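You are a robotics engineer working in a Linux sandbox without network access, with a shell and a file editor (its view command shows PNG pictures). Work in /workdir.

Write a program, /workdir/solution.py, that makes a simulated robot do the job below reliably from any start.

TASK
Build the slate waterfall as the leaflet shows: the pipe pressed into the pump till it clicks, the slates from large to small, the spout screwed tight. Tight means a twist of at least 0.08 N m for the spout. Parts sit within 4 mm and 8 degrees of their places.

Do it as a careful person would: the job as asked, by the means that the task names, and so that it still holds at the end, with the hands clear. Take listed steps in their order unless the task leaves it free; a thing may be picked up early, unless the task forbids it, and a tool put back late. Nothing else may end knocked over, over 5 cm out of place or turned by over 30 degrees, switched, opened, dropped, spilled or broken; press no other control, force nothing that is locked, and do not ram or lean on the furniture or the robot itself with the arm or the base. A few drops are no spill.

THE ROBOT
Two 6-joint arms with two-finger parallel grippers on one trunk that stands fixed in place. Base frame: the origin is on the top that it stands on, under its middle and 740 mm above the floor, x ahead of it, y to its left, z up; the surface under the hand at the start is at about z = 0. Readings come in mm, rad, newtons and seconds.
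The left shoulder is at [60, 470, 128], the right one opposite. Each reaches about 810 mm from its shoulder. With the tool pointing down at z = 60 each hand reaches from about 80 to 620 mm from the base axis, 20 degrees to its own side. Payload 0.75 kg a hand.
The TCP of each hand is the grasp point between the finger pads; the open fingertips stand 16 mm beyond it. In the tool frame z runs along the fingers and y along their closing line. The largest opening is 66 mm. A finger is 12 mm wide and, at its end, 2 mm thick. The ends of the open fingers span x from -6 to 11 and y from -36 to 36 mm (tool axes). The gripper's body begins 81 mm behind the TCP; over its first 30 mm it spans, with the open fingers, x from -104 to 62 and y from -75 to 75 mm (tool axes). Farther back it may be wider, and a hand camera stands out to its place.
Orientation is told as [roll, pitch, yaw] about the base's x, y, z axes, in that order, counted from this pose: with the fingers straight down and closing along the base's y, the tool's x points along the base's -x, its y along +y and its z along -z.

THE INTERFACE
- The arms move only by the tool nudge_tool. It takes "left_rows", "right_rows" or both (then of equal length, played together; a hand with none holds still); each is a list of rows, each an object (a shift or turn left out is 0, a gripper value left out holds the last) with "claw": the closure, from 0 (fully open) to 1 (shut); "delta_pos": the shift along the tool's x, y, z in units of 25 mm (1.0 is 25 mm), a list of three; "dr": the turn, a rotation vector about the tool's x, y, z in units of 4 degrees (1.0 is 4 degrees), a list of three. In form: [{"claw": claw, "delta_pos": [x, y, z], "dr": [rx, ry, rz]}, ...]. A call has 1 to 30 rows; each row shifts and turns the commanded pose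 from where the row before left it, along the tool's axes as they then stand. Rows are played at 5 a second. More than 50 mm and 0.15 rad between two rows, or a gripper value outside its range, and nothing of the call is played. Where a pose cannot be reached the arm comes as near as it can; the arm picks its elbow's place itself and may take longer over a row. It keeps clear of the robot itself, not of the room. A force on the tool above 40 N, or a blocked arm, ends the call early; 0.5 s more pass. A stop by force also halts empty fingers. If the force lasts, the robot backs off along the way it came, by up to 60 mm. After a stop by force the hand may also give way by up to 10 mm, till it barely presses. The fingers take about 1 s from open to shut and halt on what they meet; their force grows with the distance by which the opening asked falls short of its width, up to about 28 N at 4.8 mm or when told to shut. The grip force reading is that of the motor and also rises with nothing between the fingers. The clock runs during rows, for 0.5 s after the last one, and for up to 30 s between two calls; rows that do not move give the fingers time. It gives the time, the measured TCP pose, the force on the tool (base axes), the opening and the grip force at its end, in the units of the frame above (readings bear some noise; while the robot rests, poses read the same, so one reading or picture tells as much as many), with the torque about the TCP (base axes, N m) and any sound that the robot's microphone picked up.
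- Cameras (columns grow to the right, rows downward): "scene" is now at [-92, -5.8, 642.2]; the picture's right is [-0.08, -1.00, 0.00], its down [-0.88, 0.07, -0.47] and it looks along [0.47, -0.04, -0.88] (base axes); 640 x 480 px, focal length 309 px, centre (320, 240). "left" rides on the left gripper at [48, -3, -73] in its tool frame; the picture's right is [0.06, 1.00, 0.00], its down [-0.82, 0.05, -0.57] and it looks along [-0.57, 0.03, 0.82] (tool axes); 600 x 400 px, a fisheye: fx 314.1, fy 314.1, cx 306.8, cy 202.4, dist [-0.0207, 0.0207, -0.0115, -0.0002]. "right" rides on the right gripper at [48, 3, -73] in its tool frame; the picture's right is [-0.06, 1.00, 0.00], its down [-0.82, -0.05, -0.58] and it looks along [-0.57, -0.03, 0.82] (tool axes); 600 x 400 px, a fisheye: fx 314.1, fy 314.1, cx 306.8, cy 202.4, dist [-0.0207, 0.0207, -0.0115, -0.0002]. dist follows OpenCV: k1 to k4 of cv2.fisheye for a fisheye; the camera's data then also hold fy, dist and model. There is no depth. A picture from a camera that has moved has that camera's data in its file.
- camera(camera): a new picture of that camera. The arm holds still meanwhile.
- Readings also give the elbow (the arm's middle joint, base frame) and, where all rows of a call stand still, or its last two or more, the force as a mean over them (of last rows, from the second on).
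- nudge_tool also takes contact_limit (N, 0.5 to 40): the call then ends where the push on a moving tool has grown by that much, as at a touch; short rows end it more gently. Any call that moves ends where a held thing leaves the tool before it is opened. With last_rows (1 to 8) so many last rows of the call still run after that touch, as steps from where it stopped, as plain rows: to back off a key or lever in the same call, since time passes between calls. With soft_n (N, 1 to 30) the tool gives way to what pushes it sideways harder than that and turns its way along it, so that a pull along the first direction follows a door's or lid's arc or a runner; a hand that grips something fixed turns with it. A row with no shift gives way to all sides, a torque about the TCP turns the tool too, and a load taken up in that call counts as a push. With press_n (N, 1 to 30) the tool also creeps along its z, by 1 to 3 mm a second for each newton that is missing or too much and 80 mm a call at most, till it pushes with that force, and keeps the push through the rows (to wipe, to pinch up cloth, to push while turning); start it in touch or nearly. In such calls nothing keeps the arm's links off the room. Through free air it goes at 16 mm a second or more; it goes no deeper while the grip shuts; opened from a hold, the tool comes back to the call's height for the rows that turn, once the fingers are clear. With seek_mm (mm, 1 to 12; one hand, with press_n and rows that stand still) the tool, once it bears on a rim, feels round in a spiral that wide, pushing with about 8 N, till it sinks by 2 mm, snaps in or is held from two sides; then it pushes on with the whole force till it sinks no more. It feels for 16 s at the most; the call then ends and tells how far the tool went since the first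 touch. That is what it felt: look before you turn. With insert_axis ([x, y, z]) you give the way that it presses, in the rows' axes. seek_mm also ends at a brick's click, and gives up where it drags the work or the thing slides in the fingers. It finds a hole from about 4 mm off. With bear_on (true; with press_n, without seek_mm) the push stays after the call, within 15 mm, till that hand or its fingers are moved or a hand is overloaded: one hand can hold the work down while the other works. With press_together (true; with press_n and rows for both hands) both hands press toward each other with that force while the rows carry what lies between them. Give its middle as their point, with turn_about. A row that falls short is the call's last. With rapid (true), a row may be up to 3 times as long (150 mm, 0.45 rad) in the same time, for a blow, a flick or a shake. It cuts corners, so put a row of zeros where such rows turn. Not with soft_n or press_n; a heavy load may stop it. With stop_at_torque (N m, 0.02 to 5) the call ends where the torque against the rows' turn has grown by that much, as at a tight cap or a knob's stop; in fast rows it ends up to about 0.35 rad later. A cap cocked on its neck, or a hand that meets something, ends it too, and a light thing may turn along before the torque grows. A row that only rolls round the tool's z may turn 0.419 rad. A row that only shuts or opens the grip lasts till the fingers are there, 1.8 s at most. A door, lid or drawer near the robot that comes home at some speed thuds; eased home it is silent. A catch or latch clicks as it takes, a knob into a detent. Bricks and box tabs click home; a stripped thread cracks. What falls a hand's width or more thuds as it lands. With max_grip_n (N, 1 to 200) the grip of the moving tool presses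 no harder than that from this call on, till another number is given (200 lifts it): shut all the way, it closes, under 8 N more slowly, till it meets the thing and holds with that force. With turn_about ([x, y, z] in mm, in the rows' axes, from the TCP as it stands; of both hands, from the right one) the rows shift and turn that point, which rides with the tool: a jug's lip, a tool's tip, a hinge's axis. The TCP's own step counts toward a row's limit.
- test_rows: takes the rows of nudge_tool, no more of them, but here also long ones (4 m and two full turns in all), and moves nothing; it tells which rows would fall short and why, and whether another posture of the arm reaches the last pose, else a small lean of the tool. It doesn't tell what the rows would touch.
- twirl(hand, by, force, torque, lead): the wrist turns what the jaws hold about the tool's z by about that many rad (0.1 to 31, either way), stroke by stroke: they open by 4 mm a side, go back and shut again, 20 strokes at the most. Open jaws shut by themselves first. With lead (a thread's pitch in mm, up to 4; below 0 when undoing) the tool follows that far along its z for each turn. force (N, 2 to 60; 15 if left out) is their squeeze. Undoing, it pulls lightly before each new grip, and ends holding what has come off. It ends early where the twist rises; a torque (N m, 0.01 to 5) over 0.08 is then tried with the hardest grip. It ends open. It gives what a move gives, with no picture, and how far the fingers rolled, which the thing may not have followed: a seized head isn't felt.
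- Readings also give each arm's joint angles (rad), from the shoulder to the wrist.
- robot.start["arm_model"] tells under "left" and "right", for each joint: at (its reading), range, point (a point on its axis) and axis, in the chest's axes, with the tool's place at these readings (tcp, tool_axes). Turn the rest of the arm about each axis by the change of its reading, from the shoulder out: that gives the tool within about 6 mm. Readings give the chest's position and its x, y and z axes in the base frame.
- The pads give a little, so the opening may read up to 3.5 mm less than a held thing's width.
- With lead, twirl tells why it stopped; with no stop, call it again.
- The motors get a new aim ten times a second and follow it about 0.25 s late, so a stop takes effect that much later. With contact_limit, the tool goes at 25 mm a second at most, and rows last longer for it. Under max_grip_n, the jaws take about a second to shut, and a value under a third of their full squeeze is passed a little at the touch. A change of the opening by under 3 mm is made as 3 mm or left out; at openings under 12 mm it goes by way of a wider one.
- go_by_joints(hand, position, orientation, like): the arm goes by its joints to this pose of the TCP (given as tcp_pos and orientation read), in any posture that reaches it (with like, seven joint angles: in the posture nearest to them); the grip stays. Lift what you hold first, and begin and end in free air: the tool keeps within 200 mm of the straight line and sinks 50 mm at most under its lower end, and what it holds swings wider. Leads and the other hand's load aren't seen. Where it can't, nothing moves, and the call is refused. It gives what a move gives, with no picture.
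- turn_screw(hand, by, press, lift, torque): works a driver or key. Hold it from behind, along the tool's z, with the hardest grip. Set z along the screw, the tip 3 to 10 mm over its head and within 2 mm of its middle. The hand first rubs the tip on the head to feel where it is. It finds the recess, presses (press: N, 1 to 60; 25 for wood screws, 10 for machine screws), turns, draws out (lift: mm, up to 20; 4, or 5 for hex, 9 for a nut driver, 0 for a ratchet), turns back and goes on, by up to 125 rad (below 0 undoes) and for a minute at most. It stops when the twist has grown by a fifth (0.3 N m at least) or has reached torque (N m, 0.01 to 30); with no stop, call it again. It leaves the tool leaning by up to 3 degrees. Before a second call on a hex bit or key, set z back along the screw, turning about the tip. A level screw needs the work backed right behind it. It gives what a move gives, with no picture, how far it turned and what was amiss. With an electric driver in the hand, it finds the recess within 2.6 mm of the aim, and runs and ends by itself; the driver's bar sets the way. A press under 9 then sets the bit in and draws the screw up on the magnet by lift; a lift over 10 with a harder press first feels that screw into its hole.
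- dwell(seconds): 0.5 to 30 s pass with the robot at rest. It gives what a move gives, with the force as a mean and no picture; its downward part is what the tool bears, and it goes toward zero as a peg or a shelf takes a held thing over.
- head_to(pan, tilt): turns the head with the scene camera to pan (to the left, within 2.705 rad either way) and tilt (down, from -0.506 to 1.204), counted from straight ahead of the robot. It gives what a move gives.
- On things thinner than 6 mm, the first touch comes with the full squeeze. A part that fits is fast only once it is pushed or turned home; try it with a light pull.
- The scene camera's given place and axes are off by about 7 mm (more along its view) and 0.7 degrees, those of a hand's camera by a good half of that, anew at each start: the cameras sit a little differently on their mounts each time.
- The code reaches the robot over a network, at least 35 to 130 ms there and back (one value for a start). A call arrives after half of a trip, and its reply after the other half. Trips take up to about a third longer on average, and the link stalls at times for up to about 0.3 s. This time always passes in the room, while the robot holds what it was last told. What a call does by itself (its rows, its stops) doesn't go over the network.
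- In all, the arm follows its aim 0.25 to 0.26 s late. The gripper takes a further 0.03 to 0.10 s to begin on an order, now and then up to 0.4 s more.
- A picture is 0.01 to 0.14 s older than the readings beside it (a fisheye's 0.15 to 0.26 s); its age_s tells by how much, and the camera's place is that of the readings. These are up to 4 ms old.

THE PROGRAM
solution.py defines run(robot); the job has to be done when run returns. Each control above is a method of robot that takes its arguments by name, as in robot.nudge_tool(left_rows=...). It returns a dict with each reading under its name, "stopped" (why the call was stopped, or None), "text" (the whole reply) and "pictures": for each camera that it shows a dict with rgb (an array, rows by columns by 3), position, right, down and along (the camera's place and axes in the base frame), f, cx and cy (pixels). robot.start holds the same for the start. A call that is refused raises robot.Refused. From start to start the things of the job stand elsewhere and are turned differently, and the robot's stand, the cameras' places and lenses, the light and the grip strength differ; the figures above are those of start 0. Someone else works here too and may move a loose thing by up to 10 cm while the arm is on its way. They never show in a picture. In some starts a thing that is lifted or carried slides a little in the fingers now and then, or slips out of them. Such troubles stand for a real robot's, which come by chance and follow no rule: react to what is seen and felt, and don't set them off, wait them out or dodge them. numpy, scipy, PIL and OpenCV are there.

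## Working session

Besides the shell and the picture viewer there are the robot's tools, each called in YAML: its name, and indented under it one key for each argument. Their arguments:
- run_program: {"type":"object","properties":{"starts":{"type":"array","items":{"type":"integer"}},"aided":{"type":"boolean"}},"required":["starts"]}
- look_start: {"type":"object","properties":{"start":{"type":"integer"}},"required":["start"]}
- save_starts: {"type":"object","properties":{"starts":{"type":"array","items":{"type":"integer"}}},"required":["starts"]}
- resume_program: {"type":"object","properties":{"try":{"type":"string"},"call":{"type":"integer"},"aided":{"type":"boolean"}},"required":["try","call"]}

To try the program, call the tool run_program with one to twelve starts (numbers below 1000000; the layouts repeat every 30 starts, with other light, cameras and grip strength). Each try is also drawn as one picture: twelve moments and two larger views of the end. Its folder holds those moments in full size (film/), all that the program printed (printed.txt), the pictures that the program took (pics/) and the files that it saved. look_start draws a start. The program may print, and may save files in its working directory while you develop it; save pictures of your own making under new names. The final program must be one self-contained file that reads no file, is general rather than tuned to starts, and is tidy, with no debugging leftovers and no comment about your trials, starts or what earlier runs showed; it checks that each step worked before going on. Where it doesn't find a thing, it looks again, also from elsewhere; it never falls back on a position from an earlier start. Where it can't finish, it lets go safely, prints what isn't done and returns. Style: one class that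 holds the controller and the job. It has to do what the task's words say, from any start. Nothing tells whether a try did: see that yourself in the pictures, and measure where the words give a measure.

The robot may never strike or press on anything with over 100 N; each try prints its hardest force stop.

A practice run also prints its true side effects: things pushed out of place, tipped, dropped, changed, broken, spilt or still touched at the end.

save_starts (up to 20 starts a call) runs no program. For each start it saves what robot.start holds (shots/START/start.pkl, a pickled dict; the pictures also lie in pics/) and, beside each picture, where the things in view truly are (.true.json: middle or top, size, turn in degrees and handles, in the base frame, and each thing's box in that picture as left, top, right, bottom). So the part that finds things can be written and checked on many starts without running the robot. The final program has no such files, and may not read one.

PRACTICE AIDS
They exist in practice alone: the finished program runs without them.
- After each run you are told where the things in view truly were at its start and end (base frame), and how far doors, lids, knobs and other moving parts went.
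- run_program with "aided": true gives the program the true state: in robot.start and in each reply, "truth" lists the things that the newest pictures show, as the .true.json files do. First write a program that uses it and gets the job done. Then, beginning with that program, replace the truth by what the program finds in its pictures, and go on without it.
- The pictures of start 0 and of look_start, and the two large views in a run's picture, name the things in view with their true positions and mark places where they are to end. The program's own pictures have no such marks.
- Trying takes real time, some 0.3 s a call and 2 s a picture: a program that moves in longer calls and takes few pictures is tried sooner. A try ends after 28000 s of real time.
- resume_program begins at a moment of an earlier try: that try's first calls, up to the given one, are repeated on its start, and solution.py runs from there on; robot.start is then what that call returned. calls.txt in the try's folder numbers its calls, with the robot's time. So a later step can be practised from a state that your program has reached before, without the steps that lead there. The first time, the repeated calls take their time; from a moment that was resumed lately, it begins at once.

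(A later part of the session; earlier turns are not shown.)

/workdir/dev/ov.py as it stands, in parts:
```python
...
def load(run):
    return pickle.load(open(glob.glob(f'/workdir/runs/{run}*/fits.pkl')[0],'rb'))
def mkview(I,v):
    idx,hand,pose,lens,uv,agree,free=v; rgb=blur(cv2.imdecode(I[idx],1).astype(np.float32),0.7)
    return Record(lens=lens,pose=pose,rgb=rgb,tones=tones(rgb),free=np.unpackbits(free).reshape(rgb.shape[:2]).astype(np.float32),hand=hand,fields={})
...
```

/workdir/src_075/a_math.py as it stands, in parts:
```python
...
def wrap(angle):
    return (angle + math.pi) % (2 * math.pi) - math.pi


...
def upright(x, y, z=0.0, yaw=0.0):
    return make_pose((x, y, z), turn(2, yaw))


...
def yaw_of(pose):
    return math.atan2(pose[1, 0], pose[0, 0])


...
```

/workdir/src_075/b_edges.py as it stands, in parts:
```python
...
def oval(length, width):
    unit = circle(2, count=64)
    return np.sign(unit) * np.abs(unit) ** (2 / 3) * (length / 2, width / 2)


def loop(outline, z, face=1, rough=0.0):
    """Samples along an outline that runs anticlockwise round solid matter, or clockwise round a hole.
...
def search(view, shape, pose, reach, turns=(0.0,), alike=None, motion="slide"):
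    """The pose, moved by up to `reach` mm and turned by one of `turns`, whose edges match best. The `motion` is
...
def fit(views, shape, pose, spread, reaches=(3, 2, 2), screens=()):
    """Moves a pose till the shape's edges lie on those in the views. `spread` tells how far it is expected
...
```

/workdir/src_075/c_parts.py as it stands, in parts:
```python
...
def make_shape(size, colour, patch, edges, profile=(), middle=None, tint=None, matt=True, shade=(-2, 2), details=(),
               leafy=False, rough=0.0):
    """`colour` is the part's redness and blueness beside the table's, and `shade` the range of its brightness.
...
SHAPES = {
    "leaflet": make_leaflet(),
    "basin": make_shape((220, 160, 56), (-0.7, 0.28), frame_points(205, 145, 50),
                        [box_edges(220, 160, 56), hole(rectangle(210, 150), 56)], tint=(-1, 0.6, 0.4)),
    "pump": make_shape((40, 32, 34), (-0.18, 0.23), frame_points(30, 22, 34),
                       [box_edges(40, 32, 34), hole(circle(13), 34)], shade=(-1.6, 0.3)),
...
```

View /workdir/view/a.png

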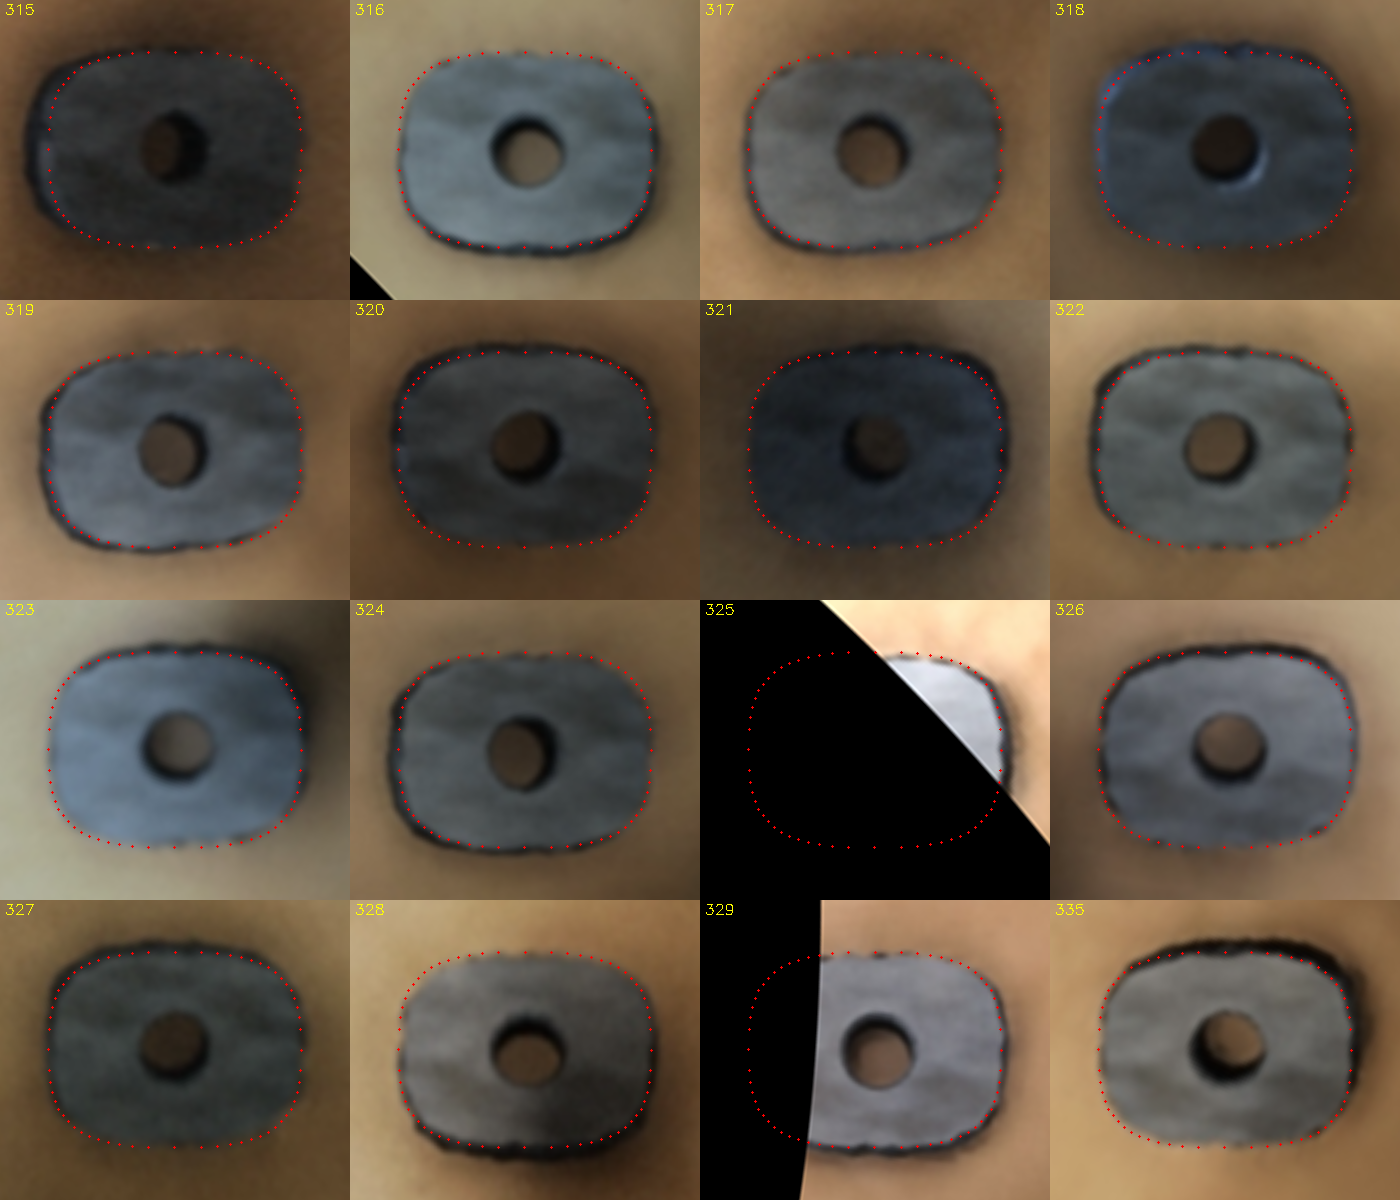

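```bash
cd /workdir; cat dev/hook.py | cut -c1-200; ls runs | grep -E "^07[0-9]|^06[6-9]" | tr '\n' ' '; df -h . | tail -1
```

```text
# ======== development hook (not part of the solution)
import pickle, traceback, time, functools
np.set_printoptions(precision=1, suppress=True, linewidth=200)
LOG = Record(steps=[], fits=[], views=[], job=None, t=0, truth={}, depth=0, pics=0, calls=0, images={})
def pp(P): return "(%.1f %.1f %.1f y%.1f t%.1f)" % (*P[:3, 3], math.degrees(yaw_of(P)), math.degrees(tilt_of(P)))
class Abort(BaseException): pass
LINES = []
def say(*a): LINES.append(" ".join(map(str, ("%4.0f" % LOG.t, *a))))
class Spy:
    def __init__(s, r): s.r = r; s.start = r.start; s.Refused = r.Refused
    def __getattr__(s, n):
        def f(**k):
            LOG.calls += 1
            try: r = getattr(s.r, n)(**k)
            except s.r.Refused as e: say("REFUSED", n, e); raise
            LOG.t = r.get("time_s", LOG.t)
            if n == "camera": LOG.pics += 1; LOG.last = r["pictures"][k["camera"]]; LOG.truth = r.get("truth", [])
            extra = [l for l in r["text"].splitlines() if l and not l.startswith(("time_s", "left_", "right_", "chest", "head pan", "Picture", "picture", "left joints", "right joints", "stopped in"))]
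            if n == "test_rows": LOG.tests = getattr(LOG, "tests", 0) + 1; LOG.calls -= 0
            elif r.get("stopped") or "press_n" in k or any(w in r["text"] for w in ("heard", "short")): say("REPLY", n, r.get("stopped"), extra)
            return r
        return f
_mv = make_view
def make_view(p):
    v = _mv(p); v.index = LOG.pics; LOG.images[v.index] = cv2.imencode('.jpg', np.asarray(p['rgb']), [1, 97, cv2.IMWRITE_JPEG_SAMPLING_FACTOR, cv2.IMWRITE_JPEG_SAMPLING_FACTOR_444])[1]; return v
_fit = fit
NAMES = {id(s): k for k, s in SHAPES.items()}
def fit(views, shape, pose, *a, **k):
    r = _fit(views, shape, pose, *a, **k)
    import sys
    who = sys._getframe(1).f_code.co_name
    if who in ("<genexpr>", "best_fit", "locate"):
        fr = sys._getframe(1)
        while fr.f_code.co_name in ("<genexpr>", "best_fit", "locate", "<listcomp>"): fr = fr.f_back
        who = fr.f_code.co_name
    if who not in ("detect", "stand_support") and (who != "sight_basin" or r.support > 0.75):
        LOG.fits.append(dict(who=who, kind=NAMES.get(id(shape), "?"), t=LOG.t, pose=r.pose, start=pose, support=r.support, seen=r.seen, tools={h: LOG.job.tool(h) for h in HANDS}, args=(a, k),
                             views=[(v.index, v.hand, v.pose.copy(), v.lens, m.uv.astype(np.float32), m.agree.astype(np.float16), np.packbits(v.free > 0.5)) for v, m in zip(views, r.matches)]))
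        r.n = len(LOG.fits) - 1
        if who in ("check_guide",) or who in VERBOSE:
            d = inverse(pose) @ r.pose
            say("fit#%d" % (len(LOG.fits) - 1), who, NAMES.get(id(shape)), "sup %.2f seen %.2f n%d" % (r.support, r.seen, len(r.matches[-1].agree)), "moved", d[:3, 3], np.degrees(to_rotvec(d[:3, :3]))
                *(["rel", pp(inverse(LOG.job.basin.pose) @ r.pose)] if who == "measure" else []))
    return r
VERBOSE = ()
def trace(name, before=None, after=None):
    f = getattr(Builder, name)
    def g(self, *a, **k):
        LOG.job = self
        if before: say(name, before(self, *a, **k))
        LOG.depth += 1
        try: r = f(self, *a, **k)
        except RuntimeError as e:
            if not getattr(e, "told", 0): e.told = 1; say("TROUBLE in", name, e)
            raise
        except Exception as e:
            if not getattr(e, "told", 0): e.told = 1; say("TROUBLE CRASH in", name, traceback.format_exc()[-900:]); print("CRASH", traceback.format_exc()[-500:])
            raise
        finally: LOG.depth -= 1
        if after: say(name, "->", after(self, r, *a, **k))
        return r
    setattr(Builder, name, g)
def tr(thing):
    T = [t for t in LOG.truth if norm(thing.pose[:2, 3] - t["centre"][:2]) < 20]
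    return "".join(" true %s %s y%.0f" % (t["name"], t["centre"], t["yaw"]) for t in T[:1])
def flush_later(s, r, *a): return flush(s, None)
def plan_text(s, p, *a, **k): return p and "%s lean %d w %d cost %.1f from %s to %s" % (p.hand, p.grip.lean, p.grip.width, p.cost, pp(p.start), p.end is not None and pp(p.end))
trace("survey", None, lambda s, r: "leaflets " + str([l.pose[:2, 3] for l in s.leaflets]) + " " + " ".join("%s(%.0f,%.0f)%.2f" % (t.kind.split()[0], *t.pose[:2, 3], t.score) for t in s.loose))
trace("confirm", None, lambda s, r, h, t: "%s %s %s %s %.2f #%d" % (r, h, t.kind, pp(t.pose), t.score, len(LOG.fits) - 1) + tr(t))
trace("inspect", None, lambda s, r, h: h + " basin " + pp(s.basin.pose) + tr(s.basin))
def checkpoint(s, name):
    d = {k: v for k, v in s.__dict__.items() if k not in ("robot", "overviews")}
    class P(pickle.Pickler):
        def persistent_id(_, o):
            if isinstance(o, Record) and hasattr(o, "tones"): return "view"
            if isinstance(o, Record) and hasattr(o, "entry"): return "step%d" % [id(x) for x in STEPS].index(id(o))
    with open("ck_%s_%d.pkl" % (name, LOG.calls), "wb") as f: P(f).dump(d)
def restore(robot, blob):
    import io, base64, zlib
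    class U(pickle.Unpickler):
        def persistent_load(_, p): return None if p == "view" else STEPS[int(p[4:])]
    s = Builder.__new__(Builder); s.__dict__.update(U(io.BytesIO(zlib.decompress(base64.b64decode(blob)))).load()); s.robot = robot; s.overviews = []; s.__dict__.setdefault("regions", dict.fromkeys(KI
    return s
_comp = Builder.complete
def complete(s, st):
    if LOG.t > TMAX: raise Abort("too long")
    if not s.setbacks: checkpoint(s, "%02d" % [id(x) for x in STEPS].index(id(st)))
    say("install ======== " + st.kind); return _comp(s, st)
Builder.complete = complete
TMAX = 4500
_tight = Builder.tighten
def tighten(s, t):
    checkpoint(s, "tight"); return _tight(s, t)
Builder.tighten = tighten
_rec = Builder.recover
def recover(s):
    LOG.rec = getattr(LOG, "rec", 0) + (LOG.depth > 0 or bool(s.setbacks))
    if LOG.rec > MAXREC: raise Abort("too many recoveries")
    return _rec(s)
MAXREC = 8
Builder.recover = recover
trace("plan_direct", None, None) ; trace("plan_relay", None, plan_text)
trace("pick", lambda s, t, p, *a: t.kind + " " + plan_text(s, p), lambda s, r, t, p, *a: "width %.1f" % s.arms[p.hand].opening)
trace("measure", None, lambda s, r, v, t: "%s seen %s #%d sup %.2f rel %s" % (t.kind, t.seen, LOG.best.n, LOG.best.support, pp(inverse(s.basin.pose) @ t.pose)))
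trace("withdraw"); trace("align"); trace("give_up", lambda s, h: h); trace("drag", lambda s, t, p: t.kind + " " + plan_text(s, p), flush_later); trace("complete"); trace("begin"); trace("plan_regrip",
trace("press_home", None, lambda s, r, h: s.clicked); trace("put_down", lambda s, h, p: pp(p)); trace("place", lambda s, h, st: h); trace("recover", lambda s: ""); trace("fetch")
_steer = Builder.steer
STEPLOG = []
def steer(s, h, pose, point=(0, 0, 0), *aa, **k):
    a = s.arms[h]; rec = dict(t=LOG.t, hand=h, aim0=a.aim.copy(), q0=a.q.copy(), wanted=s.joints_for(h, pose), held=a.held and a.held.kind, trim=a.trim.copy())
    r = _steer(s, h, pose, point, *aa, **k); rec.update(aim=a.aim.copy(), q=a.q.copy(), miss=r, force=a.force); LOG.steps.append(rec); STEPLOG.append("%.0f:%.1f,%.1f,%.1f|%.0f" % (apply(pose, point)[2
Builder.steer = steer
def flush(s, r, *a, **k):
    t = " ".join(STEPLOG if len(STEPLOG) < 14 else STEPLOG[2:9] + [".."] + STEPLOG[-5:]); STEPLOG.clear(); return ("CONTACT " if r else "") + t
trace("lower", None, flush); trace("ease_in", None, lambda s, r, h, *a: str(r) + pp(s.held_pose(h)))
trace("stroke", None, lambda s, r, *a: STEPLOG.clear() or " ".join("%.0f" % (100 * x) for x in r))
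def _enter_text(s, r, *a):
    t = "%s after %d steps: " % (r, len(STEPLOG)) + " ".join(STEPLOG[-14:]); STEPLOG.clear(); return t
trace("enter", None, _enter_text)
trace("insert", None, lambda s, r, h, st, g: "%s rel %s" % (r, pp(inverse(g) @ s.held_pose(h))))
def _hold_text(s, r, h, *a, **k):
    d = inverse(LOG.before) @ s.arms[h].held.pose
    return ("ASKEW " if s.arms[h].held.askew else "") + "#%d sup %.2f moved %s %s at %s w%.1f" % (len(LOG.fits) - 1, s.arms[h].held.support or 0, d[:3, 3], np.degrees(to_rotvec(d[:3, :3])), pp(s.held_
_ch = Builder.check_hold
def check_hold(s, h, *a, **k):
    LOG.before = s.arms[h].held.pose; return _ch(s, h, *a, **k)
Builder.check_hold = check_hold
trace("check_hold", None, _hold_text)
_bf = Builder.best_fit
def best_fit(s, *a):
    LOG.prev = getattr(LOG, "best", None); LOG.best = _bf(s, *a); return LOG.best
Builder.best_fit = best_fit
_tf, _pm = tell_face, pump_markings
def tell_face(views, pose, screens):
    global pump_markings
    ev = []; n = len(LOG.fits)
    def pump_markings(v, p): ev.append(_pm(v, p)); return ev[-1]
    r = _tf(views, pose, screens); pump_markings = _pm; m = len(views); Fs = LOG.fits[n:]
    sc = sorted(((sum(Fs[i + j]["support"] + 1.5 * ev[i + j] for j in range(m)), i) for i in range(0, len(ev), m)), reverse=True)
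    say("face", r[0], m, "views", " ".join("%s/%.0f#%d:%.2f" % (Fs[i]["kind"][:3], math.degrees(yaw_of(Fs[i]["pose"])), n + i, v) for v, i in sc[:5]))
    return r
_sc = Builder.sight_closely
def sight_closely(s, v, t):
    p = t.pose
    try: _sc(s, v, t)
    finally:
        d = inverse(p) @ t.pose
        say("closely", t.kind, "joint #%d %.2f alone #%d %.2f" % (LOG.prev.n, LOG.prev.matches[-1].agree.mean(), LOG.best.n, LOG.best.support), "ALONE" if t.pose is LOG.best.pose else "", "moved", d[:
Builder.sight_closely = sight_closely
_sf = Builder.sight_foot
def sight_foot(s, h, e):
    p = s.arms[h].held.pose; _sf(s, h, e); d = inverse(p) @ s.arms[h].held.pose
    say("foot", flush(s, None), "excess %.1f #%d %.2f" % (e, LOG.best.n, LOG.best.support), "moved", d[:3, 3], np.degrees(to_rotvec(d[:3, :3])))
Builder.sight_foot = sight_foot
_so = Builder.set_opening
def set_opening(s, h, w, **k):
    if STEPLOG: say("steps", flush(s, None))
    return _so(s, h, w, **k)
Builder.set_opening = set_opening
_adjust = adjust
def adjust(S, c):
    r = _adjust(S, c); LOG.rms = r; return r
_cal = Builder.calibrate
def calibrate(s, h):
    had = bool(s.arms[h].sightings); _cal(s, h)
    if not had: say("calibrated", h, np.round(LOG.rms, 2).tolist(), np.degrees(s.arms[h].calibration[:6]), s.arms[h].calibration[6:9])
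Builder.calibrate = calibrate
_run = run
def run(robot):
    t0 = time.process_time()
    try: _run(Spy(robot))
    except (Exception, Abort) as e: print(repr(e) if isinstance(e, (RuntimeError, Abort)) else traceback.format_exc()[-700:])
    pickle.dump((LOG.fits, LOG.images), open("fits.pkl", "wb")); pickle.dump(LOG.steps, open("steps.pkl", "wb")); open("log.txt", "w").write("\n".join(LINES) + "\n"); print("rec", getattr(LOG, "rec", 
066_start186 066_start187 066_start188 066_start191 066_start197 066_start210 066_start211 066_start212 066_start213 066_start214 066_start230 066_start235 067_start213 068_start213 069_start213 070_start216 070_start217 070_start219 070_start220 070_start240 070_start242 070_start260 070_start265 071_start300 071_start301 071_start302 071_start303 071_start304 071_start305 071_start306 071_start307 072_start305 072_start308 072_start309 072_start310 072_start311 072_start312 072_start313 072_start314 073_start305 074_start305 075_start315 075_start316 075_start317 075_start318 075_start319 075_start320 075_start321 075_start322 076_start323 076_start324 076_start325 076_start326 076_start327 076_start328 076_start329 076_start335 /dev/vda        252G   14G   68G  17% /
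```

```bash
cd /workdir/dev; cat > t64.py <<'E'
from ov import *
import re
D=[]
for run in sorted(glob.glob('/workdir/runs/07[0256]_*')):
    name=run.split('/')[-1]
    try: F,I=load(name)
    except Exception: continue
    log=open(run+'/log.txt').read().splitlines()
    tight=False; tb=0
    for l in log:
        if 'tighten ->' in l: tight=True
        if 'turn_back ->' in l: tb+=1
        m=re.search(r'measure -> smallest slate seen \w+ #(\d+) sup (\S+) rel \((.*)\)',l)
        if m and tight:
            f=F[int(m[1])]; rel=m[3].split(); y=float(rel[3][1:])
            basin_yaw=yaw_of(f['pose'])-math.radians(y)
            Vs=[mkview(I,v) for v in f['views']]
            for V in Vs: V.rgb=V.rgb.astype(np.float16); V.tones=None; V.free=V.free>0
            a,k=f['args']
            sp=[g for g in F[int(m[1]):int(m[1])+40] if g['kind']=='spout' and g['who']=='measure']
            sp=max(sp[:6],key=lambda g:g['support'])['pose']
            D.append(dict(run=name[-3:],tb=tb,y=y,by=basin_yaw,pose=f['pose'],z=f['pose'][2,3]-float(rel[2]),views=[(I[v[0]],v) for v in f['views']],screens=a[2],spout=sp))
pickle.dump(D,open('top.pkl','wb')); print(len(D))
E
python3 t64.py; cat > t65.py <<'E'
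from ov import *
D=pickle.load(open('top.pkl','rb'))
S0=SHAPES['smallest slate']
def mk(edges,**k):
    s=make_shape((52,40,10),(0,0),S0.patch,edges,**k); return s
top=loop(oval(50.5,39),9.5,rough=0.8); low=loop(oval(51,39.5),0.5,-1,rough=0.8)
var={'cur':(S0,[2,2,2,.02,.02,.08],(6,4,3,2,2)),
 'firm':(mk([top]),[.7,.7,.5,.005,.005,.08],(3,2,2)),
 'firm+low':(mk([top,low]),[.7,.7,.5,.005,.005,.08],(3,2,2)),
 'f+l nomatt':(mk([top,low],matt=False),[.7,.7,.5,.005,.005,.08],(3,2,2)),
 'f nomatt':(mk([top],matt=False),[.7,.7,.5,.005,.005,.08],(3,2,2)),
}
print(list(var)); R=[]
for d in D:
    Vs=[mkview({v[0]:im},v) for im,v in d['views']]
    out=[]
    for n,(S,sp,re_) in var.items():
        g=upright(*d['spout'][:2,3],d['z']+163,d['by']+math.pi/2)
        rs=[fit(Vs,S,g@upright(0,0,0,y),sp,re_,d['screens']) for y in np.linspace(-.6,.6,9)]
        r=max(rs,key=lambda r:r.support); e=math.degrees(wrap(2*(yaw_of(r.pose)-yaw_of(g)))/2); out.append((e,r.support))
    R.append([o[0] for o in out])
    print(d['run'],d['tb'],'was %5.1f'%((d['y'])%180-90),' | '.join('%5.1f %.2f'%o for o in out))
E
python3 t65.py
```

```text
69
['cur', 'firm', 'firm+low', 'f+l nomatt', 'f nomatt']
216 0 was   7.3   6.3 0.67 |  -2.6 0.83 |   6.0 0.85 |   6.3 0.88 |   6.7 0.87
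216 0 was   6.3   6.2 0.78 |   3.0 0.89 |   1.1 0.87 |   6.2 0.85 |   1.8 0.88
216 0 was   0.1   6.3 0.83 |   2.6 0.83 |   0.3 0.85 |   4.0 0.84 |   7.0 0.83
217 0 was   3.5   3.4 0.74 |  -1.1 0.86 |  -0.1 0.90 |  -0.2 0.89 |  -0.5 0.86
217 0 was   2.8   2.7 0.88 |  -1.6 0.87 |  -0.6 0.88 |  -0.8 0.88 |  -1.7 0.89
219 0 was  -0.4   2.0 0.74 |  -5.2 0.85 |  -1.2 0.90 |  -2.4 0.86 |  -3.5 0.85
219 0 was   2.1   2.0 0.86 |  -2.4 0.91 |   0.6 0.94 |  -4.4 0.88 |  -3.2 0.90
220 0 was  -5.0  -5.0 0.70 |  -2.4 0.88 |  -3.0 0.86 |  -3.3 0.86 |  -5.6 0.88
220 0 was  -2.6  -2.5 0.86 |  -2.0 0.86 |  -2.4 0.86 |  -3.1 0.85 | -11.2 0.85
240 0 was  -0.6  -5.5 0.61 |  -1.2 0.81 |  -0.7 0.89 |  -1.1 0.88 |  -3.4 0.81
240 0 was   0.0   0.2 0.86 |  -1.4 0.75 |  -0.4 0.90 |  -1.0 0.89 |  -3.3 0.74
242 0 was   1.5 -10.1 0.70 |  -4.9 0.88 |  -6.5 0.85 |  -6.5 0.84 |  -4.1 0.84
242 0 was  -0.5   1.8 0.81 |  -0.3 0.89 |  -6.2 0.89 |  -3.3 0.88 |   0.3 0.88
260 0 was   7.5   7.1 0.74 |  -1.6 0.82 |  -0.4 0.82 |  -0.7 0.84 |  -7.2 0.82
260 0 was  -1.3  -0.9 0.82 |  -0.9 0.80 |  -0.8 0.85 |  -1.1 0.88 |  -1.0 0.79
265 0 was  -3.9  -1.0 0.74 |  -0.3 0.90 |  -0.2 0.91 |  -2.3 0.90 |   0.1 0.86
265 0 was   0.8   1.7 0.79 |   4.3 0.84 |   3.4 0.86 |   1.0 0.85 |  -3.4 0.88
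308 0 was  -0.7  -0.6 0.65 |   1.3 0.78 |   3.3 0.75 |  -7.8 0.77 |   1.8 0.81
308 0 was   4.1   4.1 0.78 |   2.4 0.81 |   4.6 0.72 |  -1.9 0.77 |   2.6 0.84
309 0 was  -2.9  -2.9 0.77 |  -2.8 0.84 |  -2.3 0.84 |   0.9 0.85 |  -5.3 0.87
309 0 was  -1.0  -1.0 0.87 |  -2.5 0.82 |   0.6 0.91 |   0.6 0.90 |  -2.5 0.85
310 0 was   6.2   6.0 0.66 |  -1.1 0.81 |  -0.1 0.86 |  -0.3 0.86 |  -1.9 0.81
310 0 was   5.4   5.1 0.81 |  -0.3 0.82 |  -0.2 0.84 |   3.9 0.84 |   5.3 0.83
310 0 was   1.6   1.7 0.77 |   2.0 0.84 |  -0.0 0.85 |   1.9 0.87 |   4.5 0.85
311 0 was   0.6   1.0 0.67 |  -1.5 0.91 |  -1.1 0.87 |  -1.6 0.88 |  -1.9 0.93
311 0 was   0.3   0.7 0.80 |  -2.1 0.93 |  -1.9 0.87 |  -1.9 0.88 |   4.1 0.89
312 0 was  -1.6  -1.5 0.70 |  -1.3 0.83 |  -1.2 0.85 |  -1.2 0.83 |  -1.5 0.87
312 0 was  -0.6  -0.2 0.76 |   0.0 0.82 |   0.2 0.87 |   0.1 0.89 | -11.2 0.75
313 0 was  -0.9  -0.9 0.74 |  -1.3 0.86 |   2.0 0.85 |  -3.6 0.85 |  -1.5 0.87
313 0 was  -3.0   2.1 0.88 |  -0.6 0.92 |  -0.6 0.91 |  -0.8 0.93 |  -3.7 0.92
314 0 was -21.4 -26.4 0.72 | -25.6 0.87 | -26.8 0.86 | -27.5 0.88 | -26.2 0.88
314 0 was -21.5 -21.0 0.78 | -25.0 0.83 | -27.0 0.83 | -27.2 0.86 | -30.0 0.85
314 0 was -21.1 -23.6 0.83 | -21.9 0.86 | -27.2 0.86 | -27.9 0.86 | -22.0 0.88
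314 1 was   0.9   0.7 0.84 |  -2.1 0.88 |   2.6 0.84 |   2.6 0.85 |   4.1 0.91
315 0 was   3.9   4.7 0.70 |  -0.0 0.78 |  -0.7 0.88 |  -0.4 0.86 |   0.3 0.78
315 0 was   4.0   4.3 0.77 |  -4.8 0.77 |  -3.6 0.83 |  -4.0 0.84 |  -6.2 0.81
316 0 was   3.2   7.7 0.74 |   3.5 0.87 |   3.7 0.85 |   5.0 0.84 |   3.4 0.88
316 0 was   8.6   3.1 0.81 |   0.1 0.84 |   4.9 0.86 |   4.9 0.86 |   5.5 0.84
316 0 was   3.5   3.4 0.77 |   5.1 0.83 |   0.7 0.82 |   6.5 0.81 |   8.2 0.82
317 0 was   6.1   1.1 0.70 |  -2.3 0.83 |   2.5 0.85 |   2.3 0.88 |   3.5 0.89
317 0 was  -0.5   2.2 0.83 |   1.7 0.82 |   0.3 0.81 |   0.0 0.83 |   1.0 0.84
318 0 was   5.7   5.7 0.67 |   8.5 0.88 |   4.9 0.86 |   5.2 0.88 |   6.0 0.91
318 0 was   4.9   2.0 0.83 |   2.0 0.90 |   2.2 0.90 |   6.3 0.88 |   5.5 0.89
318 0 was   6.6   6.2 0.76 |   6.1 0.85 |   5.1 0.86 |   5.3 0.86 |   6.9 0.87
318 1 was  -4.3  -4.1 0.80 |  -3.9 0.85 |  -5.5 0.84 |  -6.0 0.88 |  -4.3 0.88
319 0 was  -0.3  -0.2 0.67 |   3.8 0.88 |  -2.3 0.86 |  -2.8 0.87 |   0.9 0.93
319 0 was  -3.3  -0.4 0.87 |   0.5 0.87 |  -0.9 0.93 |   2.5 0.90 |   1.7 0.87
320 0 was  -1.9  -0.5 0.61 |   6.6 0.78 |   3.6 0.77 |  -0.8 0.77 |   0.9 0.84
320 0 was   1.8   5.4 0.71 |   6.4 0.72 |  -1.3 0.78 |  -3.5 0.79 |   6.5 0.75
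321 0 was   6.0   5.6 0.72 |   5.5 0.80 |   1.6 0.83 |   1.0 0.82 |   6.1 0.82
321 0 was   5.1   5.1 0.83 |   2.3 0.85 |   1.5 0.85 |   4.3 0.85 |   6.5 0.84
321 0 was   3.2  -1.2 0.82 |  -1.7 0.84 |   2.1 0.90 |   4.3 0.91 |   1.3 0.90
322 0 was   0.0   0.0 0.76 |  -1.1 0.88 |  -0.5 0.90 |   0.1 0.86 |   5.3 0.85
322 0 was   0.1   0.0 0.83 |  -0.1 0.89 |   3.2 0.86 |   0.5 0.87 |  -6.7 0.84
323 0 was   5.4   3.1 0.69 |   2.4 0.82 |   3.7 0.84 |   1.6 0.86 |   2.6 0.85
323 0 was   3.0   2.9 0.83 |  -0.3 0.83 |   1.7 0.86 |   3.5 0.85 |   2.6 0.81
324 0 was   1.7   1.2 0.73 |   0.9 0.91 |   3.2 0.89 |  -1.0 0.90 |  -2.7 0.91
324 0 was   0.5   3.4 0.81 |   0.7 0.92 |   0.6 0.89 |   0.8 0.90 |   1.0 0.93
326 0 was  23.3  11.8 0.57 |   9.9 0.83 |   6.3 0.77 |   6.3 0.79 |  10.2 0.84
326 0 was  12.2  13.3 0.65 |  12.6 0.83 |   5.7 0.81 |   5.9 0.84 |   9.7 0.83
326 0 was  13.3  13.7 0.69 |  14.0 0.81 |   3.6 0.74 |   3.4 0.85 |  10.1 0.82
326 1 was  -8.4 -12.2 0.72 |  -0.7 0.76 |  -5.5 0.76 |  -5.7 0.80 |  -0.5 0.78
326 1 was  -4.1  -7.6 0.66 |  -1.4 0.73 |  -5.1 0.73 |  -7.2 0.79 |  -8.2 0.79
328 0 was  -0.4  -0.4 0.79 |  -0.5 0.94 |  -1.4 0.87 |  -0.1 0.90 |  -0.3 0.94
328 0 was   1.2  -7.4 0.83 |  -1.2 0.88 |  -4.1 0.84 |  -4.3 0.86 |  -0.8 0.89
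329 0 was  -4.6   1.3 0.72 |  -4.9 0.84 |   1.7 0.88 |   2.5 0.90 |   0.9 0.90
329 0 was  -4.8  -2.0 0.81 |  -2.0 0.91 |  -0.3 0.90 |   2.6 0.91 |  -6.0 0.91
335 0 was   1.9   4.4 0.71 |   4.3 0.88 |  -2.1 0.88 |   1.7 0.85 |   2.5 0.84
335 0 was   2.5   4.9 0.80 |   1.7 0.82 |   1.2 0.89 |   1.4 0.89 |   5.9 0.84
```

```bash
cd /workdir/dev; cat > t66.py <<'E'
from ov import *
D=pickle.load(open('top.pkl','rb'))
S0=SHAPES['smallest slate']
def mk(edges,**k):
    s=make_shape((52,40,10),(0,0),S0.patch,edges,**k); return s
top=loop(oval(50.5,39),9.5,rough=0.8); low=loop(oval(51,39.5),0.5,-1,rough=0.8)
low2=loop(oval(52,40),0.5,-1,rough=0.8); low3=loop(oval(50,38.5),0.3,-1,rough=0.8)
var={'f+l':(mk([top,low]),[.7,.7,.5,.005,.005,.08],(3,2,2)),
 'free yaw':(mk([top,low]),[.7,.7,.5,.005,.005,.3],(3,2,2,2)),
 'loose':(mk([top,low]),[2,2,2,.02,.02,.08],(6,4,3,2,2)),
 'low2':(mk([top,low2]),[.7,.7,.5,.005,.005,.3],(3,2,2,2)),
 'low3':(mk([top,low3]),[.7,.7,.5,.005,.005,.3],(3,2,2,2)),
 'wide':(mk([top,low]),[1,1,.7,.005,.005,.15],(6,4,3,2,2)),
}
R={}
T={('326',0):5,('326',1):-7,('318',0):3,('318',1):-6,('314',0):-25,('314',1):0,('324',0):1,('328',0):-1,('329',0):-1}
for d in D:
    Vs=[mkview({v[0]:im},v) for im,v in d['views']]
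    for n,(S,sp,re_) in var.items():
        g=upright(*d['spout'][:2,3],d['z']+163,d['by']+math.pi/2)
        rs=[fit(Vs,S,g@upright(0,0,0,y),sp,re_,d['screens']) for y in np.linspace(-.6,.6,9)]
        e=np.array([math.degrees(wrap(2*(yaw_of(r.pose)-yaw_of(g)))/2) for r in rs]); s=np.array([r.support for r in rs]); t=T.get((d['run'],d['tb']),0)
        R.setdefault(n,[]).append(e[s.argmax()]-t)
        for k in (0.02,0.04):
            w=np.exp((s-s.max())/k); R.setdefault(n+' soft%.2f'%k,[]).append((w*e).sum()/w.sum()-t)
keys=[(d['run'],d['tb']) for d in D]
for n,v in R.items():
    v=np.array(v); m=np.array([v[[k==kk for k in keys]].mean() for kk in set(keys)])
    print('%-20s rms %.2f max %.1f | run means rms %.2f max %.1f'%(n,np.sqrt((v**2).mean()),np.abs(v).max(),np.sqrt((m**2).mean()),np.abs(m).max()))
E
time python3 t66.py
```

```text
f+l                  rms 2.34 max 6.5 | run means rms 2.02 max 6.3
f+l soft0.02         rms 1.87 max 5.5 | run means rms 1.66 max 5.1
f+l soft0.04         rms 1.82 max 4.6 | run means rms 1.61 max 4.0
free yaw             rms 1.85 max 5.0 | run means rms 1.62 max 4.2
free yaw soft0.02    rms 1.96 max 5.1 | run means rms 1.76 max 4.6
free yaw soft0.04    rms 1.98 max 5.0 | run means rms 1.79 max 4.7
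loose                rms 2.42 max 5.7 | run means rms 1.97 max 4.3
loose soft0.02       rms 1.83 max 4.7 | run means rms 1.63 max 4.1
loose soft0.04       rms 1.76 max 4.7 | run means rms 1.57 max 4.3
low2                 rms 2.33 max 8.7 | run means rms 1.87 max 5.2
low2 soft0.02        rms 2.01 max 5.6 | run means rms 1.78 max 5.0
low2 soft0.04        rms 2.01 max 5.4 | run means rms 1.81 max 5.0
low3                 rms 2.05 max 5.9 | run means rms 1.78 max 4.6
low3 soft0.02        rms 2.01 max 4.8 | run means rms 1.82 max 4.6
low3 soft0.04        rms 2.04 max 4.8 | run means rms 1.85 max 4.7
wide                 rms 2.06 max 5.5 | run means rms 1.75 max 4.0
wide soft0.02        rms 1.73 max 4.6 | run means rms 1.57 max 3.7
wide soft0.04        rms 1.75 max 4.5 | run means rms 1.59 max 4.1
real	0m56.812s
user	0m56.756s
sys	0m0.140s
```

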